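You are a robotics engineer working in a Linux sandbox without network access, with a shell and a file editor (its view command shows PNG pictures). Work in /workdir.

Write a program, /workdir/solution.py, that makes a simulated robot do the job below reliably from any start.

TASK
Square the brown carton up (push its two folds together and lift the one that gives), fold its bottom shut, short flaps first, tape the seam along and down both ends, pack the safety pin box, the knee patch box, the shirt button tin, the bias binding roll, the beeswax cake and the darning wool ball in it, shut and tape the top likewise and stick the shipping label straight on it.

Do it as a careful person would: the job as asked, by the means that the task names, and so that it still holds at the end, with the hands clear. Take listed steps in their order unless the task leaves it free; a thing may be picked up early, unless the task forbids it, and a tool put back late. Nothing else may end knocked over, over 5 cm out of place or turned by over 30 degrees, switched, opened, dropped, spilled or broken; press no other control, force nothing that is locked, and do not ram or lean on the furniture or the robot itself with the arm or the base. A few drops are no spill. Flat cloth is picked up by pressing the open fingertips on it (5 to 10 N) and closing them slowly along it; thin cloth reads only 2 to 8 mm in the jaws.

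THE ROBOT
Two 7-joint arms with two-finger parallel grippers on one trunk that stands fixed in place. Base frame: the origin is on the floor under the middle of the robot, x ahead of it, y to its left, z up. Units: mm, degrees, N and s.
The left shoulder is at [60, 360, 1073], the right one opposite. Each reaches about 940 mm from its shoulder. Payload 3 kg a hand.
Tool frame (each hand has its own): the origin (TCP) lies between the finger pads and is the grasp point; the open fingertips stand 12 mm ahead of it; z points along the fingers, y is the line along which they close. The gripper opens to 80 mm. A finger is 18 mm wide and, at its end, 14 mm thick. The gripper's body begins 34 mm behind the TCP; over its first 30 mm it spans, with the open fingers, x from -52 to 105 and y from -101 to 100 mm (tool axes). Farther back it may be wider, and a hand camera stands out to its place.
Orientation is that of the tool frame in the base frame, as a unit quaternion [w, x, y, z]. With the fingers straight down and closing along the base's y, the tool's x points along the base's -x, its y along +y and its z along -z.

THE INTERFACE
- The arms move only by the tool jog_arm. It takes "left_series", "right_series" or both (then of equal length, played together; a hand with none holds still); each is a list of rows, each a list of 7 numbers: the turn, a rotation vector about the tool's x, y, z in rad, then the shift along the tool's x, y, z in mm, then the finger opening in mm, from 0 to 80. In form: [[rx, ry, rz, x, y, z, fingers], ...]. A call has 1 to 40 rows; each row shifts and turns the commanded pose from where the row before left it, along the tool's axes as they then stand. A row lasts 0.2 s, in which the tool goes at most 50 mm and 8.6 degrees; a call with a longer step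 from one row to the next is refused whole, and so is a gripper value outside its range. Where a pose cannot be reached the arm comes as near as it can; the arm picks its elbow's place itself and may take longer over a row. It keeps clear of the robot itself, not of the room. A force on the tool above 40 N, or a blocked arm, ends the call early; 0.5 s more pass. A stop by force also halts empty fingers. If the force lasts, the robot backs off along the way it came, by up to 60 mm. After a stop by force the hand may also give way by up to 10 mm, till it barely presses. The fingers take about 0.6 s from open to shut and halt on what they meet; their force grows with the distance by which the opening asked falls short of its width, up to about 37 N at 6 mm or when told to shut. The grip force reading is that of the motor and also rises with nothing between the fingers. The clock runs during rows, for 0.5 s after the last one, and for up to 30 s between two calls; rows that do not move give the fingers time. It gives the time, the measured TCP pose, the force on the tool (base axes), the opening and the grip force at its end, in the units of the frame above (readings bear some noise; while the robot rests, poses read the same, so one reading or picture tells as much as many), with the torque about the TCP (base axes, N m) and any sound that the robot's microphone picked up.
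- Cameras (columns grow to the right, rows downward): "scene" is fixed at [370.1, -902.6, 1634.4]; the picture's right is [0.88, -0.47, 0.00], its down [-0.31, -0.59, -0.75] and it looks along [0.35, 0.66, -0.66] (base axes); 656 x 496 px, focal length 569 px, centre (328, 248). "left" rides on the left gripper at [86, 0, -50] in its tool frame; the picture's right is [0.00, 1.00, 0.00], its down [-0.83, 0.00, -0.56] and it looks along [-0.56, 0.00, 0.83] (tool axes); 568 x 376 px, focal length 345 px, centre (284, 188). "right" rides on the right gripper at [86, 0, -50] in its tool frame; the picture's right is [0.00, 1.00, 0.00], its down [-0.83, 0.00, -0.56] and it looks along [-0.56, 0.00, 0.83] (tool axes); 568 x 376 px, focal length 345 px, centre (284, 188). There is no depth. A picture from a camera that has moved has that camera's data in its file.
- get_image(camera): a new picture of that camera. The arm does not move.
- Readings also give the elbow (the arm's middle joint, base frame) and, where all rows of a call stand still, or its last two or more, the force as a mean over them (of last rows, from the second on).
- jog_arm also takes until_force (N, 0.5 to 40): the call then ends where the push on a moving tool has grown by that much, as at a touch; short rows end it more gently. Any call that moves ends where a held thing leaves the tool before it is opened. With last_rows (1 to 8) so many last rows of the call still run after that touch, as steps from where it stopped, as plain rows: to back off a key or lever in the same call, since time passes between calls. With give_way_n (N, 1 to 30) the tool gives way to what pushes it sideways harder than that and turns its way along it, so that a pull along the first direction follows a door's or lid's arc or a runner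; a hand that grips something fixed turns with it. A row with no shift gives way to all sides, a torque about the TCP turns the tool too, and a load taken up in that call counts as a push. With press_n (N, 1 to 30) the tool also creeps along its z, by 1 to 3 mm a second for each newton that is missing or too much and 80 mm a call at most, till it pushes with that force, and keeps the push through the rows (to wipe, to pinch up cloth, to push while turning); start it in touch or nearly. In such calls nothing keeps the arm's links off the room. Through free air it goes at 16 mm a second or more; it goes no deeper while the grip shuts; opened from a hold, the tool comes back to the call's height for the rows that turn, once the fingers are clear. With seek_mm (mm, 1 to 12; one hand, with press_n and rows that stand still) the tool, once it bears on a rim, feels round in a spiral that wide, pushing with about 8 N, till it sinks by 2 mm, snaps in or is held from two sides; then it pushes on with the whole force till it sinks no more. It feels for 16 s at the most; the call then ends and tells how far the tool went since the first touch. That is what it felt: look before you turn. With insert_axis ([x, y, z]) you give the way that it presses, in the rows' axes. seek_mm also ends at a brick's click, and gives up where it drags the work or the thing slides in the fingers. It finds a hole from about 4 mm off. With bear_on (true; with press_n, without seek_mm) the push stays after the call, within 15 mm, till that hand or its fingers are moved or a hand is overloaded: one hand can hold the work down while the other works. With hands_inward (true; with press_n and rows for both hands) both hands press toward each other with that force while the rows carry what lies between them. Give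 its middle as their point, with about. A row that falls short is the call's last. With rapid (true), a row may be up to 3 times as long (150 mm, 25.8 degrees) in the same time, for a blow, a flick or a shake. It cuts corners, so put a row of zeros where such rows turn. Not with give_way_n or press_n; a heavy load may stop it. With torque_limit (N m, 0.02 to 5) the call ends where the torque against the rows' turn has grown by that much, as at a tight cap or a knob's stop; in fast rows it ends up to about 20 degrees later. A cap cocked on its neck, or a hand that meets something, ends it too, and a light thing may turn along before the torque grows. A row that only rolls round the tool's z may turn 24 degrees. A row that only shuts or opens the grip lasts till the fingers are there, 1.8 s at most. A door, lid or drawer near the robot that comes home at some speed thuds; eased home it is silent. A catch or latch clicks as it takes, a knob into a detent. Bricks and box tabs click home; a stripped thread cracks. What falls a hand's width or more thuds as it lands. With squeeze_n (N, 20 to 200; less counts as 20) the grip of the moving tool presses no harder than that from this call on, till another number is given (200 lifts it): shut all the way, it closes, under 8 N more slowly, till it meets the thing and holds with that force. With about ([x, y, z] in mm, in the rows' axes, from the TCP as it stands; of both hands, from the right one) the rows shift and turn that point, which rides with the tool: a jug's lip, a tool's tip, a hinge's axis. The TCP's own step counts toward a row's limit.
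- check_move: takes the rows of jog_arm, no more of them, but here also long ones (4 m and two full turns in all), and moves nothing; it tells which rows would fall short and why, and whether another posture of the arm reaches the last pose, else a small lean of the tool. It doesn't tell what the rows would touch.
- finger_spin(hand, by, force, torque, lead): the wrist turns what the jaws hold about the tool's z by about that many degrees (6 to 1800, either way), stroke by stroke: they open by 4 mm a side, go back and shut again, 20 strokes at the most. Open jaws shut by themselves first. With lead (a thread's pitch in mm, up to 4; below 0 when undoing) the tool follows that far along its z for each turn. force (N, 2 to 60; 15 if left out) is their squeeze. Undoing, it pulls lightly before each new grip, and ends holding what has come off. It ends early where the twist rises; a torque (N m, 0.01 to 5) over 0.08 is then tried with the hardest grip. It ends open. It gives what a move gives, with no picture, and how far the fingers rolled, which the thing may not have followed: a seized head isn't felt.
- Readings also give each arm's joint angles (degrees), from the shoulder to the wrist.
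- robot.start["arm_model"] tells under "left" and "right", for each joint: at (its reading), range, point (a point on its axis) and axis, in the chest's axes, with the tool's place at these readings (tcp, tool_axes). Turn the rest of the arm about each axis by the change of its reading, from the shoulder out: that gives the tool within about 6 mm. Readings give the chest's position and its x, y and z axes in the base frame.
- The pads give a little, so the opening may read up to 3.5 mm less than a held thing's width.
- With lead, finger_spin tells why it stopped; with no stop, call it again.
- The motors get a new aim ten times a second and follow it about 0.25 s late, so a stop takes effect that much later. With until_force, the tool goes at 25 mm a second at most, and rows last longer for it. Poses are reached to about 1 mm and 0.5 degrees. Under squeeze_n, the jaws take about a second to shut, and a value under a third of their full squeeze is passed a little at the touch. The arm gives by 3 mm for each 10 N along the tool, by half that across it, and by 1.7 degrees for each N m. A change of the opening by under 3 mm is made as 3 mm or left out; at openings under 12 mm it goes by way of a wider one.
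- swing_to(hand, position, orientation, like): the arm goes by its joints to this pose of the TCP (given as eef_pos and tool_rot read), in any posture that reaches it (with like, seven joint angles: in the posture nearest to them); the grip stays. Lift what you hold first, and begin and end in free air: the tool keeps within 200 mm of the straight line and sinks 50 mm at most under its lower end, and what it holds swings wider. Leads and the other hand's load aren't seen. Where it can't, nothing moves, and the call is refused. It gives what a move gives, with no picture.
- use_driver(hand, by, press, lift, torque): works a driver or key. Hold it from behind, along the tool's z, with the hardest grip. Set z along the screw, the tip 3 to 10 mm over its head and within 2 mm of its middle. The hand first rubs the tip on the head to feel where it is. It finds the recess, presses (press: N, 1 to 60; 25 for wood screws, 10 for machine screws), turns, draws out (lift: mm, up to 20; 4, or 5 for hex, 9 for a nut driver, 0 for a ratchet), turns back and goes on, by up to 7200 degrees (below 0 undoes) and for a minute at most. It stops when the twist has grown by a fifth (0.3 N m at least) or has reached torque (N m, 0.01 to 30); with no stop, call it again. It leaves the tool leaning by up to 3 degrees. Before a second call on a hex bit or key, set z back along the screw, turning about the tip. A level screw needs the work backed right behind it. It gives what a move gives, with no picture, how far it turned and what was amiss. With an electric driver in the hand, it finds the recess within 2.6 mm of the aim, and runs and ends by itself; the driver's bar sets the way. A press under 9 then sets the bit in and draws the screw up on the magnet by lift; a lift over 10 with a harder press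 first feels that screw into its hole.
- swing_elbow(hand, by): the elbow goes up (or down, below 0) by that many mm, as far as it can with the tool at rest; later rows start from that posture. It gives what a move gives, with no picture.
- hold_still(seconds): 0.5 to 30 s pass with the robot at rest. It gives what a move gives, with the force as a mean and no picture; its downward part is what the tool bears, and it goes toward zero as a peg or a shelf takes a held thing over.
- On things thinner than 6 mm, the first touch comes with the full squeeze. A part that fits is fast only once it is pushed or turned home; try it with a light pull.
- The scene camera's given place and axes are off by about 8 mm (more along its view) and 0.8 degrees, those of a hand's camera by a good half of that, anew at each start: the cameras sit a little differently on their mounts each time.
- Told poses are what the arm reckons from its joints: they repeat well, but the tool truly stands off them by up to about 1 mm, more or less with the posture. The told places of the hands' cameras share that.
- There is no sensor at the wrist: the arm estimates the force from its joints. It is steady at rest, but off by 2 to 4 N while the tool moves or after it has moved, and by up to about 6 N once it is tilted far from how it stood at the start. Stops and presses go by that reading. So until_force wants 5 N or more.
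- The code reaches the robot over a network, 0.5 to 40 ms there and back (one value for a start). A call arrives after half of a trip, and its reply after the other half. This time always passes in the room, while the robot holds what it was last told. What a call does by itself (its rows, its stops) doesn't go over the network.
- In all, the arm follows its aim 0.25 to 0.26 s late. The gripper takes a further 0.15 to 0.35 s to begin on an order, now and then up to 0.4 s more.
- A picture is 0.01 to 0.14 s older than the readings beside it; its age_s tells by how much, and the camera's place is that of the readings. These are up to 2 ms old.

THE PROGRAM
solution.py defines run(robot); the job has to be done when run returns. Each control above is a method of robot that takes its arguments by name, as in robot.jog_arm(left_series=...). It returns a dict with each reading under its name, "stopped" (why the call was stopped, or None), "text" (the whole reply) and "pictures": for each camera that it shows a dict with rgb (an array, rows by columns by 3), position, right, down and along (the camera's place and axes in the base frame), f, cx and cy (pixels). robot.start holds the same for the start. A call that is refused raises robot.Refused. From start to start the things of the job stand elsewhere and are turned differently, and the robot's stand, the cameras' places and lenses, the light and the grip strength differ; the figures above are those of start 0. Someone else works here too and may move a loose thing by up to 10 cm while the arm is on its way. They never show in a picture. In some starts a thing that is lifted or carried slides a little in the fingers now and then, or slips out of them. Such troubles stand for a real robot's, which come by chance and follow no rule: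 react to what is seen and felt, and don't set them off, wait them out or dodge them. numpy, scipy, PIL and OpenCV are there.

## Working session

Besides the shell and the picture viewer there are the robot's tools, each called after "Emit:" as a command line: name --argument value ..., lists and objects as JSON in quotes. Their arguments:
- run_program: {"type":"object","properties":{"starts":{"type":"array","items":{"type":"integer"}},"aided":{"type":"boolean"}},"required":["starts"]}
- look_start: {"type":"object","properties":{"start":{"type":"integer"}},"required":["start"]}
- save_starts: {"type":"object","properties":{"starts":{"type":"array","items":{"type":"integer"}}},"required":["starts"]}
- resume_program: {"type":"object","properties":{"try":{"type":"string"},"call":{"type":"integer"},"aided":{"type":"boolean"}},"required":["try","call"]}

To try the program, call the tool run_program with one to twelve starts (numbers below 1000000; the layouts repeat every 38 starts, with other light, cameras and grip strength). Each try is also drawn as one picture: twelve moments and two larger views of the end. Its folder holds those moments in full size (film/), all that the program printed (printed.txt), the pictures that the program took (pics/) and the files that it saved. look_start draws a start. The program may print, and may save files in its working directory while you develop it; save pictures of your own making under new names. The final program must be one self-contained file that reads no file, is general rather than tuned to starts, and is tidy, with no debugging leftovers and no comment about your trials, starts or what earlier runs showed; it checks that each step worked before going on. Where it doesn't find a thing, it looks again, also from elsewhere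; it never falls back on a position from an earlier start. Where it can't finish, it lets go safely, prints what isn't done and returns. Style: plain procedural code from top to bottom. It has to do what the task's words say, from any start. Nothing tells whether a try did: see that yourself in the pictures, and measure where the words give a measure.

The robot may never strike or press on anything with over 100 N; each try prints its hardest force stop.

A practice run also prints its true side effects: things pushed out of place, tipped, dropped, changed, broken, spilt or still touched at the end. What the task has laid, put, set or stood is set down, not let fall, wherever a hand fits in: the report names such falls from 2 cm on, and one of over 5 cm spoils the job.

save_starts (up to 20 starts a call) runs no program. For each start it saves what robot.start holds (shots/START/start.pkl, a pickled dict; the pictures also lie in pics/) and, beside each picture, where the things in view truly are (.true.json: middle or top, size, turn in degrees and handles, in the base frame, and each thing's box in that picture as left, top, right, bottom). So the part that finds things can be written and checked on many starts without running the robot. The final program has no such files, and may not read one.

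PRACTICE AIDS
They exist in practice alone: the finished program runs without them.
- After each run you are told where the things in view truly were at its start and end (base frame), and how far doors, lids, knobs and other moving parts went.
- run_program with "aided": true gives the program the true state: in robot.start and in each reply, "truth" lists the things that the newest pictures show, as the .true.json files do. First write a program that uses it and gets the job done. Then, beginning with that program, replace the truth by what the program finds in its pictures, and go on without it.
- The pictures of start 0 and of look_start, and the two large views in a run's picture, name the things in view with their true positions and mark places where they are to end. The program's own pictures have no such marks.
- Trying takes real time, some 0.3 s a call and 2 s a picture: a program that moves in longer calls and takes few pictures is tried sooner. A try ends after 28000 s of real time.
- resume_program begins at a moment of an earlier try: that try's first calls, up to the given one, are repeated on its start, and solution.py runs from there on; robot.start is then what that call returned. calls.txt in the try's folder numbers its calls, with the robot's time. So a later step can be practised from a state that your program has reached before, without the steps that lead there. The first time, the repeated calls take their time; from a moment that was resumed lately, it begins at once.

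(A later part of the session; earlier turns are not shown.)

```bash
cd /workdir; sed -n 1,400p src/d_job.py
```

```text
# ---------------------------------------------------------------- squaring the carton up

def clearance(points, place, low, high):
    """How far the nearest of the points lies outside a rectangle given in a place's axes."""
    local = (points - place[:2]) @ np.array(sides(place))[:, :2].T
    return np.maximum(low - local, local - high).max(axis=1).min()


def outline(parts, place):
    """Points all round the footprints of a thing's parts."""
    hulls = [cv2.convexHull(part[:, :2].astype(np.float32))[:, 0] for part in placed(parts, place)]
    return np.vstack([np.linspace(hull, np.roll(hull, 1, axis=0), 120 // len(hull)).reshape(-1, 2) for hull in hulls])


def obstacles():
    """The outlines of the tape gun and of the tray."""
    return outline([GUN_ROLL, GUN_ROLLER, GUN_HANDLE], state["tape gun"]), outline(THINGS["tray"][1], state["tray"])


def working_place():
    """Where the carton stands between the tray and the tape gun while it is worked on."""
    gun, tray = obstacles()
    best_y = max(gun[:, 1].max() + 255, -10)
    places = [vec(x, y, np.interp(y, (-110, 50), (-4, 10))) for x in max(state["edge"] + 82, 600) + np.arange(0, 50, 10)
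              for y in best_y - np.arange(0, 200, 5)]
    return max((place for place in places if clearance(tray, place, vec(-80, -115), vec(80, 115)) > 16),
               key=lambda place: place[1] - place[0])


def flap_room(points, box):
    """How far the points stay from the upright carton's splayed flaps, seen from above."""
    return min(clearance(points, box, -half, half) for half in (vec(155, 112), vec(78, 172)))


def packing_place(work):
    """Where the carton stands, turned across the left arm and well away from the items, while it is packed."""
    gun, tray = obstacles()
    items = np.array([state[name][:2] for name in ITEMS])

    def merit(place):
        room = min(clearance(things, place, vec(-105, -115), vec(105, 115)) for things in (gun, tray))
        return 10 * min(room, 16) + min(flap_room(items, place), 115) + place[1] / 10 + 2 * min(place[1] + 110, 0)

    return max((vec(max(state["edge"] + 65, 600), y, 55) for y in work[1] - np.arange(0, 200, 5)), key=merit)


def roomy_way(flat):
    """The places through which to slide the flat carton so that a hand fits in beside each fold; none if it lies well."""
    gun, tray = obstacles()

    def free(place):
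        return clearance(np.vstack([gun, tray]), place, vec(-121, -185), vec(121, 185))

    def merit(place):
        room = min(free(place) - 4, clearance(gun, place, vec(-105, -223), vec(105, 0)),
                   clearance(tray, place, vec(-36, 0), vec(36, 218)))
        stretch = max(0, np.linalg.norm(spot(place, 0, 185, 1073) - SHOULDER["left"]) - 740) + max(0, 600 - place[0])
        return min(room, 14) + 2 * min(room, 4) - abs(place[0] - home) / 20 - abs(place[2]) / 6 - stretch

    home = max(state["edge"] + 125, 660)
    goal = max((vec(x, y, yaw) for x in np.arange(state["edge"] + 100, 760, 20) for y in range(-260, 120, 5)
                for yaw in range(-30, 31, 5)), key=merit)
    if merit(flat) > merit(goal) - 5:
        return []
    ways = [[flat, vec(*pivot, flat[2]), vec(*pivot, goal[2]), goal]
            for pivot in (goal[:2], flat[:2], *(goal[:2] + (dx, dy) for dx in (0, -40, 40) for dy in range(-80, 81, 20)))]
    return max(ways, key=lambda way: min(8, *(free(place) for leg in zip(way, way[1:]) for place in np.linspace(*leg, 10)[1:])))


def slide_flat(way):
    """Presses the open fingertips on the flat carton and moves it over the bench."""
    def on_card(place, height):
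        return put(TIP, spot(place, 0, 0, BENCH + 7 + height), lean(heading(place[2] - (way[0][2] + way[-1][2]) / 2), 0), 80)

    swing("right", on_card(way[0], 170), [on_card(place, 0) for place in way])
    move(right=[on_card(way[0], 30)])
    if not move(right=[on_card(way[0], 6)], mm=5, until_force=8):
        return move(right=[on_card(way[0], 170)])
    move(right=[on_card(way[0], -4)], mm=5)
    move(right=[on_card(place, -4) for place in way[1:]], mm=12, deg=5)
    move(right=[on_card(way[-1], 15), on_card(way[-1], 170)], mm=25)


def make_room(flat):
    for _ in range(3):
        way = roomy_way(flat)
        if way:
            slide_flat(way)
            flat = find_flat(way[-1])
        if not way or np.abs(flat - way[-1]).max() < 5:
            break
    return flat


def at_fixed_fold(flat, inward, height, degrees=8):
    return put(TIP_EDGE, spot(flat, 0, 185 - inward, BENCH + height), lean(-sides(flat)[1], degrees), 40)


def at_giving_fold(flat, inward, height):
    return put(TIP_EDGE, spot(flat, 0, inward - 185, BENCH + height), lean(sides(flat)[1], -6), 40)


def push_folds(flat):
    """Pushes the folds together, lifts the one that gives until the walls stand square, and eases off."""
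    def opened(angle, squeeze=0):
        slide = np.interp(angle, (30, 75), (0, 120))
        return (at_fixed_fold(flat, slide, np.interp(angle, (30, 45), (2.8, 9)), np.interp(angle, (45, 80), (8, 28))),
                at_giving_fold(flat, 148 - 150 * cos(angle) - slide + squeeze, 150 * sin(angle) - 7))

    move([at_fixed_fold(flat, -12, 40)], [at_giving_fold(flat, -12, 40)])
    move([at_fixed_fold(flat, -10, 2.8)], [at_giving_fold(flat, -10, 1)], mm=12)
    move([at_fixed_fold(flat, 2.5, 2.8)], [at_giving_fold(flat, 2.5, 1), at_giving_fold(flat, 2.5, 10.5)], mm=3)
    for inward in np.arange(11, 26, 1.5):
        move([at_fixed_fold(flat, inward, 2.8)], [at_giving_fold(flat, inward, 10.5)], mm=2)
        if (force("left") - force("right")) @ sides(flat)[1] / 2 > 27:
            break
    move(*zip(opened(10, 8), opened(15, 4), opened(20, 1)), mm=4)
    move(*zip(*[opened(angle) for angle in (*range(25, 90, 5), *range(90, 39, -5))]), mm=10)
    move([opened(40)[0]], [opened(40, -25)[1]], mm=4)
    move([at_fixed_fold(flat, -15, 50), at_fixed_fold(flat, -15, 200)], [at_giving_fold(flat, -30, 130), at_giving_fold(flat, -30, 220)])


def square_up():
    """Opens the flat carton into a lying sleeve."""
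    for _ in range(4):
        flat = make_room(state["box"])
        swing("right", at_giving_fold(flat, -15, 170))
        swing("left", at_fixed_fold(flat, -15, 170))
        state["box"], *_, share = fit_carton(flat, "flat", [photo(hand) for hand in HANDS])
        if share > 0.7 and np.abs(state["box"] - flat).max() < 8:
            push_folds(state["box"])
            if find_carton("lying", [photo(hand) for hand in HANDS]) and state["shear"] > 24:
                return
        park("left")
        state["box"] = find_flat(flat)
    raise Trouble("the carton did not open")


def flap_grip(place, tilt):
    """The right hand's orientation for a long flap that points at the robot, dipped by tilt."""
    across, along = sides(place)
    return axes(across * cos(tilt) - Z * sin(tilt), -along)


def pinch(hand, what):
    fingers(hand, 0, squeeze_n=200)
    need(1.5 < gap(hand) < 7, f"the fingers did not get {what}", Miss)


def stand_on_end(again):
    """Takes the lying sleeve by its upper bottom flap and stands it at the working place, bottom up."""
    if again:
        look_at_carton("lying")
    flat, shear, box = state["box"], state["shear"], state["work"]
    across = sides(flat)[0]
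    flap = spot(flat, -109, 75 - 75 * cos(shear), BENCH + 5 + 150 * sin(shear))
    end = spot(box, 154 * sin(shear) - 66, -75 * cos(shear), BENCH + 231)
    park("left")
    way = [(flap - across * 45 + Z * 20, flap_grip(flat, 32), 60), (flap + Z * 3, flap_grip(flat, 32)),
           (flap + Z * 60 + across * 10, flap_grip(flat, 45)), (flap + Z * 150 + across * 50, flap_grip(flat, 70)),
           (end + Z * 70, flap_grip(box, 95)), (end + Z * 20, flap_grip(box, 95))]
    swing("right", (flap - across * 50 + Z * 150, flap_grip(flat, 50)), way)
    move(right=way[:1])
    move(right=way[1:2], mm=10)
    pinch("right", "the bottom flap")
    move(right=way[2:], mm=15, deg=4)
    move(right=[(end, flap_grip(box, 95))], mm=5)
    fingers("right", 30)
    move(right=[(end + Z * 100, flap_grip(box, 90))])
    state["box"] = box


def on_near_flap(box, z, height=0.0):
    """The left hand's pose for pinching the long flap on the robot's side."""
    return spot(box, -77, 15, z + 64 + height), lean(-sides(box)[1], 0)


def take_near_flap(box, hinge):
    swing("left", on_near_flap(box, hinge, 100))
    move(left=[(*on_near_flap(box, hinge, 40), 44 if hinge == BOTTOM_HINGE else 64)])
    move(left=[on_near_flap(box, hinge)], mm=12)
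    pinch("left", "the long flap")


def push_square(box, shear):
    """Swings the standing sleeve's right wall round to a right angle while the left hand holds the near wall."""
    across, along = sides(box)

    def at_wall(angle, off, height=55, degrees=0):
        wall = across * sin(angle) - along * cos(angle)
        outside = np.cross(wall, Z)
        return put(TIP, spot(box, -75, -110, BOTTOM_HINGE + height) + wall * 75 + outside * off, lean(-outside, degrees), 60)

    swing("right", at_wall(shear, 45, 150))
    move(right=[at_wall(shear, 45), at_wall(shear, 25)])
    move(right=[at_wall(angle, 12) for angle in np.linspace(shear + 4, 90, 10)] + [at_wall(90, 10, 52, 30)], mm=8)


# ---------------------------------------------------------------- folding flaps

def on_flap(hinge, inward, angle, radius, R, opening, finger=TIP, card=3.5):
    """Fingertips against the outside of a flap that leans inward by an angle."""
    outside = Z * sin(angle) - inward * cos(angle)
    touch = hinge + (inward * sin(angle) + Z * cos(angle)) * radius + outside * (card + 9 * abs(R[:, 0] @ outside))
    return put(finger, touch, R, opening)


def behind_flap(hinge, inward, angle, radius, opening):
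    """Leaning fingers outside a flap; one that is bent far out rests its edge on them."""
    if angle >= -35:
        return on_flap(hinge, inward, angle, radius, lean(inward, 35), opening)
    edge = hinge + (inward * sin(angle) + Z * cos(angle)) * 75 + (Z * sin(angle) - inward * cos(angle)) * 3.5
    return put((-9, 0, radius - 63), edge, lean(inward, 35), opening)


def astride_flap(hinge, inward, angle, radius, R):
    """Open fingers on both sides of a flap, the outer one pushing it inward with its pad."""
    finger = TIP - R.T @ inward * 40
    if angle >= 0:
        return on_flap(hinge, inward, angle, radius, R, 80, finger)
    return put(finger - vec(0, 0, 15), hinge + inward * (75 * sin(angle) - 3.5) + Z * 75 * cos(angle), R, 80)


def bear_down(hand, newtons):
    """Lowers a hand until it presses with that force."""
    for _ in range(14):
        missing = newtons - force(hand)[2]
        if missing < 1.5:
            return
        move(**{hand: [shifted(aim(hand), -Z * min(missing / 3.5, 4))]})
    raise Trouble("the hand found nothing to hold down")


def pressing_seam(box, z, opening):
    """The left hand with a fingertip on each long flap."""
    return put(TIP, spot(box, 0, 70, z), lean(-sides(box)[1], 20), opening)


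def hold_seam(box, top):
    """Presses the long flaps down with the left hand until they lie flat."""
    def bulge():
        return pose("left")[0][2] - pressing_seam(box, top + 4, 36)[0][2]

    move(left=[pressing_seam(box, top + 14, 40), pressing_seam(box, top, 36)], mm=4)
    for newtons in (14, 18, 22):
        bear_down("left", newtons)
        if bulge() < 3:
            break
    need(bulge() < 8, "the long flaps do not lie flat")


def fold_shut(box, hinge, splay):
    """Folds the short flaps and then the long ones. The left hand begins on the near flap and ends holding the seam down."""
    across, along = sides(box)
    pushed = box - across * (12 if hinge == BOTTOM_HINGE else 7)        # folding the far flap draws the carton nearer

    def at(a, b, h):
        return spot(box, b, a, hinge + h)

    def on_right_flap(a, h):
        return put(TIP, at(a, 0, h), lean(along, 47), 60)

    def on_near_end(angle, back=0):
        fold = turn(along, angle)
        return at(0, -75.25, 4) + fold @ (Z * 56 - along * (97 + back) - across * 1.75), fold @ lean(along, 70)

    def on_far_flap(angle, a=0):
        return astride_flap(at(a, 75.25, 4), -across, angle, 60, lean(-along, 24))

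    move(right=[behind_flap(at(-110, 0, 0), along, angle, 55, 60) for angle in range(-splay, 6, 5)]
         + [on_right_flap(-95, 48), on_right_flap(-91, 30), on_right_flap(-88, 9)], mm=6)
    fingers("left", 30)
    way = [astride_flap(at(110, 42, 0), -along, angle, 60 + max(0, angle) / 10, lean(-across, 5))
           for angle in (-splay - 10, *range(-splay, 91, 5))]
    move(left=[at_height(aim("left"), hinge + 115), at_height(way[0], hinge + 115), way[0]])
    move(left=way[1:], mm=6)

    move(right=[on_right_flap(-100, 20), on_right_flap(-150, 40)], mm=10)
    move(right=[(*on_near_end(-8, 45), 50), on_near_end(-8)], mm=15)
    pinch("right", "the near long flap")
    move(right=[on_near_end(angle) for angle in range(-5, 61, 5)], mm=8, deg=5)
    move(left=[(at(50, 30, 105), turn(across, -15) @ aim("left")[1])], mm=15)
    move(left=[at_height(on_far_flap(-20), hinge + 108), on_far_flap(-20)])
    move(left=[on_far_flap(angle) for angle in (*range(-10, 51, 10), 60)] + [on_far_flap(60, 70), pressing_seam(pushed, hinge + 41, 52)], mm=7)
    fingers("right", 14)
    move(right=[on_near_end(60, 50), (at(-300, -50, 170), lean(along, 20), 80)], mm=20)
    hold_seam(pushed, hinge + 4)


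def splay_flaps(box, outward, reach, hinge, degrees):
    """Bends a pair of opposite flaps far outward, so that they stay out of the way."""
    def inside(hand, angle):
        out = outward * SIDE[hand]
        R = lean(-out, np.interp(angle, (60, 120), (20, 0)))
        return on_flap(spot(box, 0, 0, hinge) + out * reach, out, angle, 58, R, 40, card=0)

    for hand in ("right", "left"):
        swing(hand, at_height(inside(hand, -10), 1130), [inside(hand, -10), inside(hand, degrees)], -15)
    move(*[[at_height(inside(hand, -10), 1075), inside(hand, -10)] for hand in HANDS], mm=18)
    angles = [*range(0, degrees, 10), *range(degrees, degrees // 2 - 11, -10)]
    move(*[[inside(hand, angle) for angle in angles] for hand in HANDS], mm=8, deg=4)
    move(*[[at_height(aim(hand), 1130)] for hand in HANDS])


def raise_long_flaps(box):
    """Bends the splayed long flaps back until they stand nearly upright."""
    def outside(hand, angle, off=0):
        out = sides(box)[0] * SIDE[hand]
        return shifted(behind_flap(spot(box, 0, 0, TOP_HINGE + 4) + out * 75.25, -out, angle, 60, 40), out * off)

    for hand in ("right", "left"):
        swing(hand, at_height(outside(hand, -80, 25), 1100))
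    move(*[[outside(hand, -80, 25)] for hand in HANDS], mm=20)
    move(*[[outside(hand, angle) for angle in (*range(-80, 20, 10), *range(20, -31, -10))] for hand in HANDS], mm=9)
    move(*[[at_height(aim(hand), 1130)] for hand in HANDS])


# ---------------------------------------------------------------- turning the carton

def drag_round(box, goal, lift):
    """Turns the upright carton on the bench by its near long flap, which the left hand then still holds."""
    park("right")
    take_near_flap(box, TOP_HINGE)
    try:
        move(left=[on_near_flap(place, TOP_HINGE, lift) for place in np.linspace(box, goal, 9)] + [on_near_flap(goal, TOP_HINGE)],
             mm=10, deg=4)
    finally:
        p, R = aim("left")
        yaw = yaw_of(R[:, 0]) - 90
        state["box"] = vec(*spot((*p[:2], yaw), 77, -15, 0)[:2], wrap(yaw))


def tip_over(box, goal):
    """Clamps the taped carton between both hands and lays it on its side, the open end toward the robot."""
    def on_end(hand, place, roll, off, b, z):
        out = sides(place)[1] * SIDE[hand]
        return put(TIP, spot(place, b, 0, z) + out * (113.5 + off), turn(sides(place)[1], roll) @ axes(-out, -Z), 30)

    def both(*stages, **options):
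        move(*[[on_end(hand, *stage) for stage in stages] for hand in HANDS], **options)

    for hand in ("right", "left"):
        swing(hand, on_end(hand, box, 125, 40, -48, 1150), [on_end(hand, box, 125, 0, -48, 1016), on_end(hand, goal, 215, 0, 69, 1007)], -10)
    both((box, 125, 40, -48, 1100), (box, 125, 20, -48, 1016))
    both((box, 125, -7, -48, 1016), mm=3)
    both((box, 125, -7, -48, 1066), mm=10)
    both(*[(box + (goal - box) * k, 125 + 90 * k, -7, 117 * k - 48, 1066) for k in np.linspace(0, 1, 10)[1:]], deg=5)
    both((goal, 215, -7, 69, 1007), mm=8)
    both((goal, 215, 20, 69, 1007), mm=5)
    both((goal, 215, 40, 69, 1150))
    state["box"] = vec(*spot(goal, 54, 0, 0)[:2], goal[2])


def set_upright(side, box):
    """Takes the carton that lies on its side by the upper long flap and stands it at the working place."""
    across = sides(side)[0]
    flap, end = spot(side, -100, 0, BENCH + 155.5), spot(box, 77, 0, BENCH + 149)
    park("left")
    way = [(flap - across * 60, flap_grip(side, 0), 50), (flap, flap_grip(side, 0)),
           (flap + Z * 40 + across * 20, flap_grip(side, 10)), (flap + Z * 70 + across * 70, flap_grip(side, 45)),
           (end + Z * 32, flap_grip(box, 93))]
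    swing("right", (flap - across * 70 + Z * 110, flap_grip(side, 35)), way)
    move(right=way[:1])
    move(right=way[1:2], mm=12)
    pinch("right", "the top flap")
    move(right=way[2:], mm=15, deg=4)
    move(right=[(end, flap_grip(box, 90))], mm=5)
    fingers("right", 30)
    move(right=[(end + Z * 45, flap_grip(box, 90)), (end + Z * 100 - across * 60, flap_grip(box, 90))])
    state["box"] = box


# ---------------------------------------------------------------- taping

GUN_CARRIED = (vec(600, -430, 1250), axes(heading(-45), Z))


def on_handle(gun, height=0.0):
    return spot(gun, -45, -18, BENCH + 43.5 + height), lean(heading(gun[2]), 0)


def take_gun():
    for _ in range(6):
        swing("right", on_handle(state["tape gun"], 190), [on_handle(state["tape gun"])])
        if has_moved("tape gun", "right"):
            continue
        gun = state["tape gun"]
        move(right=[(*on_handle(gun, 70), 40), on_handle(gun, 35)])
        if move(right=[on_handle(gun)], mm=5, until_force=8):
            fingers("right", 0, squeeze_n=200)
            if 18 < gap("right") < 26:
                state.setdefault("gun's home", gun)
                return move(right=[on_handle(gun, 30), on_handle(gun, 220)], mm=35)
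            fingers("right", 50)
        move(right=[on_handle(gun, 190)])
    raise Trouble("the fingers did not get the tape gun")
```

```bash
cd /workdir; sed -n 400,800p src/d_job.py
```

```text
def put_gun_back():
    home = state["gun's home"]
    move(right=[GUN_CARRIED, on_handle(home, 220), on_handle(home, 60)], mm=48, deg=8)
    move(right=[on_handle(home, 12), on_handle(home, 5), on_handle(home)], mm=20)
    fingers("right", 50)
    state["tape gun"] = state.pop("gun's home")
    move(right=[on_handle(home, 250)])


def crossing(box, top):
    """The left hand's way over the right arm, down to where it holds the carton against the roller's push."""
    return [(vec(705, 450, top + 205), lean(X, 21)), (spot(box, 10, 250, top + 222), lean(X, 3)),
            (spot(box, 10, 50, top + 170), lean(X, 8)),
            *[put(TIP_EDGE, spot(box, 0, 15, top + h), lean(sides(box)[0], 0), 20) for h in (70, 20, 1)]]


def run_tape(box, top):
    """Runs the tape up the right wall, along the seam and down the left wall. The left hand begins on the seam."""
    across, along = sides(box)
    offset = -10 * along

    def roller(a, h, pitch):
        return put(ROLLER, spot(box, 0, a, top + h) + offset, axes(across, along * cos(pitch) + Z * sin(pitch)))

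    def press(stage, inward, newtons, stiffness):
        """Shifts the rest of the way until the roller presses that hard at this stage."""
        for _ in range(14):
            move(right=[roller(*stage)], mm=4)
            missing = newtons + (force("right") - unloaded) @ inward
            if abs(missing) < 1 + stiffness / 4:
                return
            offset[:] += inward * np.clip(missing / stiffness, -4, 4)
        raise Trouble("the tape gun's roller did not find the carton")

    move(right=[GUN_CARRIED, roller(-185, 40, 76)], mm=48, deg=8)
    move(right=[roller(-160, 0, 79), roller(-145, -46, 81), roller(-132, -46, 81)], mm=25)
    unloaded = force("right")
    press((-121, -46, 81), along, 5, 1.3)
    move(right=[roller(-118, -46, 81), roller(-118, 0, 81), *[roller(-110.5 - 9 * cos(t), 2.5 + 9 * sin(t), 81) for t in (30, 60, 90)]],
         mm=5)
    need(heard("rip"), "the tape did not take on the right wall")
    press((-98, 11.5, 81), -Z, 9, 4)
    move(right=[roller(-80, 11.5, 80)], mm=5)

    over = crossing(box, top)
    move(left=[shifted(aim("left"), Z * 20), shifted(aim("left"), Z * 50), (over[0][0], aim("left")[1])], mm=48)
    swing("left", over[0], over[1:], -45, lambda angles: angles[1] > 0)
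    move(right=[roller(-60, 11, 70), roller(0, 9.5, 55), roller(100, 8, 35)], mm=10)
    need(heard("rip"), "the tape did not run along the seam")
    move(right=[roller(106, 7, 0)], deg=5)

    move(left=over[1:-1], mm=45)
    move(left=over[-1:], mm=5)
    bear_down("left", 15)
    offset += along * offset[2]
    move(right=[roller(120, 7, 0), roller(133, 3, 0), roller(133, -9, 1)], mm=4)
    heard("rip")
    for stage in ((124, -9, 2), (123, -28, 11), (122, -47, 20)):
        press(stage, -along, 7, 2.2)
    move(right=[roller(134, -47, 20)], mm=4)
    need(heard("rip"), "the tape did not take on the left wall")
    state["taped"] = top
    move(left=over[-2::-1], mm=45)
    move(right=[roller(134, -47, 47), roller(164, -25, 47), roller(168, 70, 47)], mm=15, deg=4)
    need(heard("snap"), "the tape was not cut")
    move(right=[roller(0, 70, 55), roller(-170, 70, 70)], mm=48)


def after_dropping_gun(box, top):
    """Clears the way for the right hand to look for the gun, and keeps the seam shut while it is not yet taped."""
    p, R = aim("right")
    state["tape gun"] = vec(*(p - R[:, 0] * 45)[:2], yaw_of(-R[:, 0] - R[:, 2] * R[2, 0]))
    on_seam = aim("left")[0][2] < top + 25 and aim("left")[0][1] > aim("right")[0][1]
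    if aim("left")[0][1] < 300 and not on_seam:
        move(left=crossing(box, top)[-2::-1], mm=45)
    move(right=[(*at_height(aim("right"), max(p[2], top + 150)), 50), GUN_CARRIED])
    if not on_seam and state["taped"] != top:
        swing("left", pressing_seam(box, top + 150, 36))
        move(left=[pressing_seam(box, top + 30, 40)], mm=20)
    if state["taped"] != top:
        hold_seam(box, top)


def tape_seam(box, top):
    for _ in range(5):
        try:
            take_gun()
            if state["taped"] != top:
                run_tape(box, top)
            return put_gun_back()
        except Slip:
            after_dropping_gun(box, top)
    raise Trouble("the tape gun keeps slipping out")


# ---------------------------------------------------------------- packing

def item_grip(name):
    """The direction, in the item's axes, and the lean with which the left hand takes an item, and its width that way."""
    place, grips = state[name], []
    others = np.vstack([outline(THINGS[other][1], state[other]) for other in state["unpacked"] if other != name] + [[0, 0]])
    for offset, width in ITEMS[name]["grips"]:
        span = vec(14, width / 2 + 26)
        crowding = max(0, 3 - clearance(others, place + (0, 0, offset), -span, span))
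        for degrees in (23, 26, 29, 32, 35):
            wrist = spot(place, 0, 0, TRAY_FLOOR + 20) - lean(heading(place[2] + offset), degrees)[:, 2] * 207
            excess = max(0, np.linalg.norm(wrist - SHOULDER["left"]) - 780)
            twist = wrap(place[2] + offset - yaw_of(wrist - SHOULDER["left"]))
            awkward = abs(twist) / 9 + 2 * max(0, 30 - abs(twist + 32))
            tcp, R, _ = on_item(name, (offset, degrees, width), 0)
            hitting = max(0, 12 - flap_room((tcp + HAND_BODY @ R.T)[:, :2], state["box"]))
            grips.append((excess + degrees + width / 2 + awkward + 6 * (crowding + hitting), offset, degrees, width))
    for _, *grip in sorted(grips):
        if all(postures("left", on_item(name, grip, height), 0) for height in (0, 190)):
            return grip
    raise Trouble(f"the {name} is out of reach")


def held_at(name):
    return min(ITEMS[name]["height"] - 1, 23)


def on_item(name, grip, height):
    offset, degrees, width = grip
    toward = heading(state[name][2] + offset)
    point = spot(state[name], 0, 0, TRAY_FLOOR + held_at(name) + height) - toward * max(0, height - 50) * 0.5
    return point, lean(toward, degrees, 1), min(width + 20, 80)


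def take_item(name):
    """Goes down over an item, looks whether it is still there, and grips it. Returns the grip."""
    for _ in range(6):
        grip = item_grip(name)
        swing("left", on_item(name, grip, 190), [on_item(name, grip, 0)])
        if has_moved(name, "left"):
            continue
        move(left=[on_item(name, grip, 50), on_item(name, grip, 30)])
        move(left=[on_item(name, grip, 0)], mm=5, until_force=8)
        if aim("left")[0][2] < on_item(name, grip, 6)[0][2] and still_there(name, "left"):
            fingers("left", 0, squeeze_n=20)
            if 0.55 < gap("left") / grip[2] < 1.2:
                return grip
            fingers("left", on_item(name, grip, 0)[2])
        move(left=[shifted(aim("left"), Z * 50), at_height(shifted(aim("left"), -X * 60), 1090)])
    raise Trouble(f"the fingers did not get the {name}")


def set_in_carton(name, grip):
    """Carries an item over and sets it down on one of two stacks, one on each side of the carton's middle line."""
    box, side = state["box"], ITEMS[name]["stack"]
    across, along = sides(box)
    rest = state["level"][side] + held_at(name)

    def in_carton(z):
        return spot(box, 35 * side, 0, z) + along * max(0, z - 1065), lean(across * side, grip[1], 1)

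    move(left=[on_item(name, grip, 50)[:2], on_item(name, grip, 200)[:2]], mm=35)
    swing("left", in_carton(1120), [in_carton(1065), in_carton(900)])
    move(left=[in_carton(1065), in_carton(rest + 16)], mm=30)
    move(left=[in_carton(rest - 1)], mm=5, until_force=6)
    need(gap("left") > grip[2] / 2, f"the {name} was lost on the way", Miss)
    fingers("left", min(grip[2] + 10, 80))
    move(left=[in_carton(1065), in_carton(1120)], mm=25)


def fell_in(name):
    """Looks for an item that slipped out. Returns whether it lies in the carton."""
    near = aim("left")[0]
    back_off("left")
    state[name] = search(name, "left", near, 300)
    return clearance(state[name][None, :2], state["box"], vec(-70, -105), vec(70, 105)) < 0


def pack_items(again):
    if again:
        look_at_carton("open")
    park("right")
    while state["unpacked"]:
        name = state["unpacked"][0]
        try:
            set_in_carton(name, take_item(name))
        except Miss:
            if not fell_in(name):
                raise
        state["level"][ITEMS[name]["stack"]] += ITEMS[name]["height"]
        state["unpacked"].remove(name)


# ---------------------------------------------------------------- labelling

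def label_grip(toward, tilt):
    """The pads dip by tilt along the label, and the fingers come in at a slant from its right."""
    return axes(toward * cos(tilt) - Z * sin(tilt), np.cross(Z, toward)) @ turn(Y, 35)


def take_label():
    """Pinches the label's overhanging end and peels it off the feeder."""
    swing("right", viewpoint(spot(state["label"], 0, 0, LABEL_LEVEL), 260, lean(heading(state["label"][2]), 20, 1)))
    has_moved("label", "right")
    label = state["label"]

    def at_end(inward, height, tilt=38):
        return spot(label, inward - 57, 0, LABEL_LEVEL + height), label_grip(heading(label[2]), tilt)

    swing("right", at_end(-30, 130, 50), [at_end(-25, 10), at_end(-4, 52, 30)])
    move(right=[(*at_end(-25, 10), 28)], mm=20)
    move(right=[at_end(-5, 5), at_end(11, 5), at_end(12, 20.5)], mm=6)
    fingers("right", 0, squeeze_n=200)
    move(right=[at_end(12, 26), at_end(-4, 52, 30)], mm=6)
    need(0.2 < gap("right") < 3, "the fingers did not get the label", Miss)
    move(right=[at_end(0, 200, 45)], mm=30)


def holding_label(place, x, height, tilt):
    return spot(place, x, 0, TOP + height), label_grip(heading(place[2]), tilt)


def lay_label(goal):
    """Lays the held label on the top, and lays it anew until the left hand's camera sees it straight. Returns where the hand aimed."""
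    aimed, laying = goal.copy(), ((-12, 85, 35), (-25, 58, 45), (-37, 33, 58))
    swing("right", holding_label(goal, -60, 160, 35), [holding_label(goal, *stage) for stage in laying])
    move(right=[holding_label(goal, -20, 120, 35)], mm=20)
    swing("left", on_label(goal, 110, 170))
    for _ in range(4):
        move(right=[holding_label(aimed, *stage) for stage in laying], mm=6)
        seen, share = fit_shape(lambda x: placed(HELD_LABEL, x), "pale", goal, (10, 10, 8), [photo("left")])
        log("   label", np.round(seen - goal, 1), share)
        need(share > 0.4, "the label does not lie on the carton")
        if np.all(np.abs(seen - goal) < (8, 8, 2.5)):
            return aimed
        move(right=[holding_label(aimed, *stage) for stage in laying[::-1]], mm=6)
        aimed += goal - seen
    raise Trouble("the label does not lie straight")


def on_label(place, x, height):
    return put(TIP_EDGE, spot(place, x, 0, TOP + height), lean(-heading(place[2]), 32), 30)


def stick_label(box):
    """Lays the label along the top, holds its far end with the left hand, lets go and presses it on."""
    goal = box + (0, 0, 90)
    aimed = lay_label(goal)
    move(left=[on_label(goal, 60, 60), on_label(goal, 42, 14)])
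    move(left=[on_label(goal, 42, -1.5)], mm=3)
    fingers("right", 16)
    move(right=[holding_label(aimed, -72, 33, 58)], mm=4)
    move(right=[holding_label(goal, -130, 60, 58), shifted(holding_label(goal, -250, 170, 58), -sides(box)[0] * 80)], mm=20)
    move(left=[on_label(goal, x, height) for x in (50, 25, 0, -25, -48) for height in (14, -1.5, 14)], mm=5)
    move(left=[on_label(goal, 0, 60), on_label(goal, 100, 200)])


# ---------------------------------------------------------------- the job

def find_things(again):
    state["box"] = survey()
    state["work"] = working_place()


def open_sleeve(again):
    square_up()


def fold_bottom(again):
    box = look_at_carton("sleeve")
    park("right")
    take_near_flap(box, BOTTOM_HINGE)
    push_square(box, state["shear"])
    fold_shut(box, BOTTOM_HINGE, 5)
    state["shear"] = 90


def tape_bottom(again):
    tape_seam(look_at_carton("bottom up", ["right"]), BOTTOM)


def lay_on_side(again):
    tip_over(look_at_carton("bottom up"), state["work"])


def stand_upright(again):
    set_upright(look_at_carton("on its side"), vec(max(state["edge"] + 55, 600), *state["work"][1:]))


def splay_short_flaps(again):
    box = look_at_carton("open")
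    splay_flaps(box, sides(box)[1], 110, TOP_HINGE, 100)
    state["flaps"][1::2] = -45


def turn_for_packing(again):
    drag_round(look_at_carton("open"), packing_place(state["work"]), 8)
    fingers("left", 30)
    move(left=[at_height(aim("left"), 1130)])


def splay_long_flaps(again):
    box = look_at_carton("open")
    splay_flaps(box, sides(box)[0], 75.25, TOP_HINGE + 4, 150)
    state["flaps"][::2] = -70
    look_at_carton("open")
    need(state["flaps"][::2].max() < -55, "the long flaps did not stay open", Miss)


def raise_flaps(again):
    raise_long_flaps(look_at_carton("open"))
    state["flaps"][::2] = -10


def fold_top(again):
    drag_round(look_at_carton("open"), state["work"], 1)
    box = look_at_carton("open", ["right"])
    start = shifted(behind_flap(spot(box, 0, -110, TOP_HINGE), sides(box)[1], -60, 55, 60), -sides(box)[1] * 20)
    swing("right", at_height(start, 1130))
    move(right=[start])
    fold_shut(box, TOP_HINGE, 55)


def tape_top(again):
    tape_seam(look_at_carton("shut", ["right"]), TOP)


def label_top(again):
    box = look_at_carton("shut")
    park("left")
    take_label()
    stick_label(box)
    views = views_of_carton(HANDS, 50)
    face = placed([block(range(-30, 31, 5), range(-48, 49, 6), [TOP - BENCH])], box)[0]
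    need(np.mean([read(view["masks"]["pale"], project(view, face)) for view in views]) > 0.6, "the label is not on the carton")
    for hand in HANDS:
        park(hand)


STEPS = [("finding the things", find_things), ("squaring the carton up", open_sleeve), ("standing it on end", stand_on_end),
         ("folding the bottom", fold_bottom), ("taping the bottom", tape_bottom), ("laying it on its side", lay_on_side),
         ("standing it upright", stand_upright), ("opening the short flaps", splay_short_flaps),
         ("turning it for packing", turn_for_packing), ("opening the long flaps", splay_long_flaps), ("packing", pack_items),
         ("raising the long flaps", raise_flaps), ("folding the top", fold_top), ("taping the top", tape_top),
         ("labelling", label_top)]


def do(step):
    """Does a step, and begins it again where the fingers missed or lost their thing."""
    for tries in range(5):
        try:
            return step(again=tries > 0)
        except Miss as miss:
            print(f"Once more: {miss}.")
            for hand in HANDS:
                back_off(hand)
    raise Trouble("the fingers keep missing")


def let_go():
    """Sets down what the hands hold and takes them away."""
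    for hand in HANDS:
        with contextlib.suppress(Trouble, state["robot"].Refused):
            if hand == "right" and "gun's home" in state and 18 < gap(hand) < 26:
                move(right=[shifted(aim(hand), Z * 30), at_height(aim(hand), 1250)], mm=20)
                put_gun_back()
            elif state["opening"][hand] == 0 and gap(hand) > 0.2:
                move(**{hand: [at_height(aim(hand), BENCH + 15)]}, mm=5, until_force=6)
        with contextlib.suppress(Trouble, state["robot"].Refused):
            back_off(hand)
            park(hand)


def run(robot):
    begin(robot)
    for done, (_, step) in enumerate(STEPS):
        try:
            do(step)
        except (Trouble, robot.Refused) as trouble:
            print(f"Stopped: {trouble}. Not done: " + ", ".join(what for what, _ in STEPS[done:]) + ".")
            return let_go()
    print("The carton is packed, taped and labelled.")
```

```bash
cd /workdir; cat src/dev_log.py src/dev_run.py; cat mk.sh b.sh ex.sh l.sh; ls dev; cat dev/views.py; nproc; free -g | head -2; ls runs | tail -30
```

```text
# ======== dev only
import pickle, os
def log(*a):
    with open("log.txt", "a") as f: print(*a, file=f)
DEV = {"n": 0, "views": [], "truth": {}, "marks": {}}
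def _truth(r):
    t = r.get("truth") or []
    if isinstance(t, dict): t = t.get("things", t)
    return {x["name"]: x for x in t}
def _carton(T):
    c = T.get("brown carton"); s = f" C{[round(v) for v in c['centre']]}/{c['yaw']:.0f}/{c['tilt']} " if c else " "
    for n, t in sorted(T.items()):
        if "now" in t and "carton" in n and 3 < abs(t["now"]) and abs(t["now"] - 90) > 3: s += "".join(w[0] for w in n.split()[2:]).upper().replace("F", "F") + ("k" if "back" in n else "") + f"={t['now']:.0f} "
    s = "" if s == DEV.get("said") else DEV.update(said=s) or s
    return s + "".join(DEV.pop("moved", []))
class Spy:
    def __init__(self, robot): self.r = robot; self.start = robot.start; self.Refused = robot.Refused; DEV["truth"].update(_truth(robot.start))
    def __getattr__(self, name):
        def call(**kw):
            import sys
            f = sys._getframe(1); who = []
            while f:
                if f.f_code.co_name not in ("move", "swing", "swing_straight", "fingers", "photo", "<lambda>", "<listcomp>"): who.append(f"{f.f_code.co_name}:{f.f_lineno}")
                f = f.f_back
            try: r = getattr(self.r, name)(**kw)
            except self.Refused as err:
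                log(f"[{DEV['n']}] {who[0]} {name} REFUSED {str(err)[:300]}"); raise
            DEV["n"] += 1; T = _truth(r)
            for n_, t_ in T.items():
                o_ = DEV["truth"].get(n_)
                if o_ and not any(w in n_ for w in ("carton", "repair", "pattern", "spool", "button ") if n_ != "shirt button tin") and "centre" in t_ and np.linalg.norm(np.subtract(o_["centre"], t_["centre"])) > 2.5 and not (t_["centre"][2] > 975 and o_["centre"][2] > 935):
                    DEV.setdefault("moved", []).append(f" <{n_.split()[-2]} {[round(v) for v in t_['centre']]}/{t_.get('yaw', 0):.0f}/{t_.get('tilt')}>")
            DEV["truth"].update(T); DEV["last"] = T
            if name == "get_image":
                pic = dict(r["pictures"][kw["camera"]]); pic["png"] = cv2.imencode(".png", np.asarray(pic.pop("rgb"))[..., ::-1])[1].tobytes()
                rd = {k: v for k, v in r.items() if k not in ("pictures", "truth")}
                os.makedirs("views", exist_ok=True)
                pickle.dump(dict(pic=pic, hand=kw["camera"], truth=T, known=dict(DEV["truth"]), reading=rd, who=who[:4], n=DEV["n"]), open(f"views/{DEV['n']:03d}.pkl", "wb"))
                log(f"[{DEV['n']}] {who[0]} photo {kw['camera']}" + _carton(T)); return r
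            if name == "check_move": return r
            s = f"[{DEV['n']}] {who[0]} {name[:3]} t={r['time_s']:.0f}"
            for h in HANDS:
                p = r[h + "_eef_pos"]; F = r[h + "_ft_force"]
                if h + "_series" in kw or kw.get("hand") == h or np.linalg.norm(F) > 5.5:
                    s += f" |{h[0]} {p[0]:.0f},{p[1]:.0f},{p[2]:.1f} F={F[0]:.1f},{F[1]:.1f},{F[2]:.1f} g={r[h + '_finger_gap']}"
            for h in HANDS:
                q = np.array(r[h + "_joint angles"]); lo, hi = state["model"][h]["range"].T; sl = np.minimum(q - lo, hi - q)
                if sl.min() < 9 and h + "_series" in kw: s += f" TIGHT {h[0]} j{sl.argmin() + 1}={q[sl.argmin()]:.0f}"
            if name == "swing_to": s += " q=" + ",".join(f"{v:.0f}" for v in r[kw["hand"] + "_joint angles"])
            for l in r["text"].split("\n"):
                k = l.split(":")[0]
                if not (k.startswith(("left_", "right_", "chest", "time_s", "stops so far")) or "joints allow" in k): s += " <" + l[:200].split("; the commanded pose")[0] + ">"
            log(s + (_carton(T) if T else "")); return r
        return call
def run(robot):
    import base64, time
    robot = Spy(robot); first = 0
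    if RESUME:
        first, saved, DEV["n"], DEV["truth"] = pickle.loads(base64.b64decode(RESUME))
        state.update(saved, robot=robot, reading=robot.start); state["aim"] = saved["aim"]
    else: begin(robot)
    try:
        for i, (what, step) in enumerate(STEPS):
            if i < first or i > LAST: continue
            pickle.dump((i, {k: v for k, v in state.items() if k not in ("robot", "reading")}, DEV["n"], DEV["truth"]), open(f"step{i}.pkl", "wb"))
            log(f"==== {i} {what} call {DEV['n']} cpu {time.process_time():.0f}", np.round(state.get("box", 0), 1)); do(step)
        print("ALL DONE")
    except (Trouble, robot.Refused) as t:
        import traceback; log("TROUBLE", t, [f"{f.name}:{f.lineno}" for f in traceback.extract_tb(t.__traceback__)][1:-1]); print("TROUBLE in", what, t)
        for c in ("scene", "left", "right"): robot.get_image(camera=c)
    pickle.dump(DEV["truth"], open("truth.pkl", "wb"))
_fit_carton = fit_carton
def fit_carton(place, form, views, calibrate=False):
    import sys
    out = _fit_carton(place, form, views, calibrate)
    if "dx" not in sys._getframe(1).f_locals: log("   fit", form, np.round(place, 1), "->", np.round(out[0], 1), f"shear {out[1]:.1f} share {out[3]:.2f}", np.round(out[2]))
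    return out
_find_in = find_in
def find_in(name, views, near, within):
    out = _find_in(name, views, near, within); t = DEV["truth"].get({"tray": "order tray", "tape gun": "teal tape gun", "label": "shipping label"}.get(name, name))
    log("   find", name, None if out is None else np.round(out, 1), "true", t and (t["centre"], t["yaw"])); return out
_back_off = back_off
def back_off(hand):
    log("   BACK OFF", hand); return _back_off(hand)
#!/bin/bash
# usage: mk.sh [LAST] [RUNDIR STEP]
cd /workdir
python3 - "$@" <<'P'
import sys, base64, pickle
a = sys.argv[1:]; last = int(a[0]) if a else 99; res = None
if len(a) > 1:
    raw = open(f"runs/{a[1]}/step{a[2]}.pkl", "rb").read(); res = base64.b64encode(raw).decode(); print("resume", a[1], "call", pickle.loads(raw)[2])
open("src/dev_cfg.py", "w").write(f"\nLAST = {last}\nRESUME = {res!r}\n")
P
./b.sh a_core.py b_vision.py c_find.py d_job.py dev_log.py dev_cfg.py dev_run.py
#!/bin/bash
cd /workdir/src; cat "$@" > /workdir/solution.py; python3 -m py_compile /workdir/solution.py && echo built
#!/bin/bash
# usage: ex.sh FILE RUNDIR STEP CALL   (FILE in dev/, defines experiment())
cd /workdir; ./mk.sh 99 $2 $3 >/dev/null
cat dev/$1 >> solution.py
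cat >> solution.py <<P

STEPS = [("x", lambda again: None)] * $3 + [("experiment", lambda again: (DEV.update(n=$4), state.update(aim={h: pose(h) for h in HANDS}), experiment()))]
P
python3 -m py_compile solution.py
#!/bin/bash
# usage: l.sh RUN [first] [last] [width]
cd /workdir; d=$(ls -d runs/$1 | tail -1)
awk -v a=${2:-0} -v b=${3:-99999} '{ if (match($0, /^\[[0-9]+\]/)) n = substr($0, 2, RLENGTH - 2) + 0; if (n >= a && n <= b) print }' $d/log.txt | sed 's/ jog t=/ /; s/ swi t=/ SW /; s/ BWk=178//; s/heard: //; s/\(rip, \)\{2,\}/rip+ /' | grep -v "run:[0-9]* photo" | cut -c1-${4:-190}
__pycache__
caps.py
colours.py
cross.py
cross10.py
cross11.py
cross12.py
cross2.py
cross3.py
cross4.py
cross5.py
cross6.py
cross7.py
cross8.py
cross9.py
dry.py
e1.py
e10.py
e11.py
e12.py
e13.py
e14.py
e15.py
e16.py
e17.py
e18.py
e19.py
e2.py
e20.py
e21.py
e22.py
e23.py
e24.py
e25.py
e26.py
e27.py
e28.py
e29.py
e3.py
e30.py
e31.py
e32.py
e33.py
e34.py
e35.py
e36.py
e37.py
e38.py
e39.py
e4.py
e40.py
e41.py
e42.py
e43.py
e44.py
e45.py
e46.py
e47.py
e5.py
e6.py
e7.py
e8.py
e9.py
e_open.py
ed.py
edges.pkl
elb.py
f1.py
fit0.py
gapcalc.py
kin.py
lanes.py
layouts.py
lib0.py
lib1.py
mkedges.py
mont.py
plan_view.py
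post.py
reach.py
sw1.py
taping.py
th.py
track.py
tv.py
views.py
vis.py
x1.py
import pickle, glob, sys, cv2, numpy as np
def load(f):
    d = pickle.load(open(f, 'rb')); p = d['pic']
    p['rgb'] = cv2.imdecode(np.frombuffer(p['png'], np.uint8), 1)[..., ::-1].copy()
    d['view'] = {**{k: np.asarray(v) for k, v in p.items() if k != 'png'}, 'hand': d['hand']}
    return d
def sheet(ims, cols=3, scale=1.0, path='/tmp/m.png'):
    h, w = int(376 * scale), int(568 * scale)
    ims = [cv2.resize(i, (w, h), interpolation=cv2.INTER_AREA) for i in ims]
    ims += [np.zeros_like(ims[0])] * (-len(ims) % cols)
    cv2.imwrite(path, np.vstack([np.hstack(ims[i:i + cols]) for i in range(0, len(ims), cols)])[..., ::-1])
if __name__ == '__main__':
    run = glob.glob(f'/workdir/runs/{sys.argv[1]}*')[0]; want = [int(v) for v in sys.argv[4:]]
    ds = [load(f) for f in sorted(glob.glob(run + '/views/*.pkl')) if not want or int(f[-7:-4]) in want]
    sheet([cv2.putText(d['view']['rgb'].copy(), str(d['n']), (5, 25), 0, .8, (255, 0, 255), 2) for d in ds], int(sys.argv[2]), float(sys.argv[3]))
2
               total        used        free      shared  buff/cache   available
Mem:               3           0           3           0           0           3
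081_start1
082_start1
083_start0
083_start11
083_start16
083_start17
083_start2
083_start22
083_start24
083_start3
083_start31
083_start33
083_start5
083_start9
084_start24
085_start24
086_start22
087_start22
088_start0
088_start12
088_start16
088_start17
088_start20
088_start24
088_start27
088_start3
088_start31
088_start33
088_start6
088_start9
```

```bash
cd /workdir; ./l.sh 088_start17 262 300 200; python3 dev/views.py 088_start17 3 0.8 268 269 270 271 272 273 274 275 276 277 278 279 280
```

```text
[262] set_in_carton:1237 559 |l 583,-98,957.0 F=-0.7,-0.5,-0.3 g=52.4
[263] set_in_carton:1238 562 |l 538,-66,1120.0 F=-0.9,0.9,-0.8 g=52.4 C[646, -7, 927]/-35/90 BTFk=-75 FTF=-73 LTF=-47 RTF=-47 
[264] take_item:1209 SW 564 |l 635,289,1097.8 F=0.1,-1.1,-1.4 g=52.4 q=4,0,-2,118,26,56,98 C[646, -7, 927]/-35/90 BTFk=-75 FTF=-73 LTF=-47 
[265] has_moved:555 photo left
   find darning wool ball [656.9 221.3  -0. ] true ([659.0, 224.0, 901.0], -172.0)
[266] take_item:1212 567 |l 656,222,937.5 F=0.3,-0.6,0.5 g=72.5 C[646, -7, 927]/-35/90 FTF=-73 LTF=-47 
[267] take_item:1213 568 |l 657,222,907.7 F=0.2,-0.5,0.1 g=72.5
[268] still_there:566 photo left
[269] take_item:1219 571 |l 596,222,1088.8 F=-0.3,-0.5,-0.1 g=72.5 C[646, -7, 927]/-35/90 BTFk=-75 FTF=-73 LTF=-47 
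[270] take_item:1209 SW 573 |l 633,286,1098.3 F=0.2,-0.8,0.1 g=72.5 q=2,-0,0,118,26,56,99
[271] has_moved:555 photo left
   find darning wool ball [656.8 221.5  -0. ] true ([659.0, 224.0, 901.0], -172.0)
[272] take_item:1212 576 |l 656,222,938.3 F=-0.5,-1.4,-0.1 g=72.5 C[646, -7, 927]/-35/90 FTF=-73 LTF=-47 
[273] take_item:1213 577 |l 657,222,907.8 F=-0.9,-0.5,-0.1 g=72.5
[274] still_there:566 photo left
[275] take_item:1219 579 |l 596,222,1089.3 F=0.1,-0.1,-1.3 g=72.5 C[646, -7, 927]/-35/90 BTFk=-75 FTF=-73 LTF=-47 
[276] take_item:1209 SW 581 |l 633,287,1097.7 F=0.2,-0.4,-0.7 g=72.5 q=2,-0,-1,118,26,56,98
[277] has_moved:555 photo left
   find darning wool ball [656.9 222.   -0. ] true ([659.0, 224.0, 901.0], -172.0)
[278] take_item:1212 583 |l 657,222,938.8 F=-0.8,-1.2,-0.4 g=72.5 C[646, -7, 927]/-35/90 FTF=-73 LTF=-47 
[279] take_item:1213 584 |l 657,222,907.7 F=-0.8,-0.8,1.5 g=72.5
[280] still_there:566 photo left
[281] take_item:1219 586 |l 596,223,1089.1 F=1.2,-0.8,0.0 g=72.5 C[646, -7, 927]/-35/90 BTFk=-75 FTF=-73 LTF=-47 
[282] take_item:1209 SW 588 |l 634,288,1097.6 F=0.4,-1.2,0.1 g=72.5 q=3,0,-2,118,26,56,98
[283] has_moved:555 photo left
   find darning wool ball [656.8 221.9  -0. ] true ([659.0, 224.0, 901.0], -172.0)
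[284] take_item:1212 590 |l 657,222,938.2 F=-0.6,-0.8,-0.7 g=72.5 C[646, -7, 927]/-35/90 FTF=-73 LTF=-47 
[285] take_item:1213 592 |l 657,222,908.2 F=0.1,-0.6,0.4 g=72.5
[286] still_there:566 photo left
[287] take_item:1219 594 |l 598,222,1089.4 F=-0.6,-0.4,-0.3 g=72.5 C[646, -7, 927]/-35/90 BTFk=-75 FTF=-73 LTF=-47 
[288] take_item:1209 SW 597 |l 633,287,1098.7 F=-0.1,-0.5,-0.6 g=72.5 q=2,-0,0,118,26,56,98
[289] has_moved:555 photo left
   find darning wool ball [656.9 221.5  -0. ] true ([659.0, 224.0, 901.0], -172.0)
[290] take_item:1212 599 |l 657,222,937.8 F=-0.8,-0.8,0.0 g=72.5 C[646, -7, 927]/-35/90 FTF=-73 LTF=-47 
[291] take_item:1213 601 |l 657,222,908.3 F=0.4,-0.9,1.0 g=72.5
[292] still_there:566 photo left
[293] take_item:1219 603 |l 596,222,1089.7 F=0.2,-0.8,-0.9 g=72.5 C[646, -7, 927]/-35/90 BTFk=-75 FTF=-73 LTF=-47 
[294] take_item:1209 SW 605 |l 633,288,1098.0 F=0.0,-0.5,-1.4 g=72.5 q=3,-0,-1,118,26,56,98
[295] has_moved:555 photo left
   find darning wool ball [656.8 221.6   0. ] true ([659.0, 224.0, 901.0], -172.0)
[296] take_item:1212 606 |l 657,222,938.4 F=-0.1,-0.7,0.6 g=72.5 C[646, -7, 927]/-35/90 FTF=-73 LTF=-47 
[297] take_item:1213 608 |l 657,222,908.2 F=0.7,-0.8,-0.4 g=72.5
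[298] still_there:566 photo left
[299] take_item:1219 610 |l 596,222,1089.6 F=-0.3,-1.0,-0.5 g=72.5 C[646, -7, 927]/-35/90 BTFk=-75 FTF=-73 LTF=-47 
TROUBLE the fingers did not get the darning wool ball ['do:1422', 'pack_items:1256']
```

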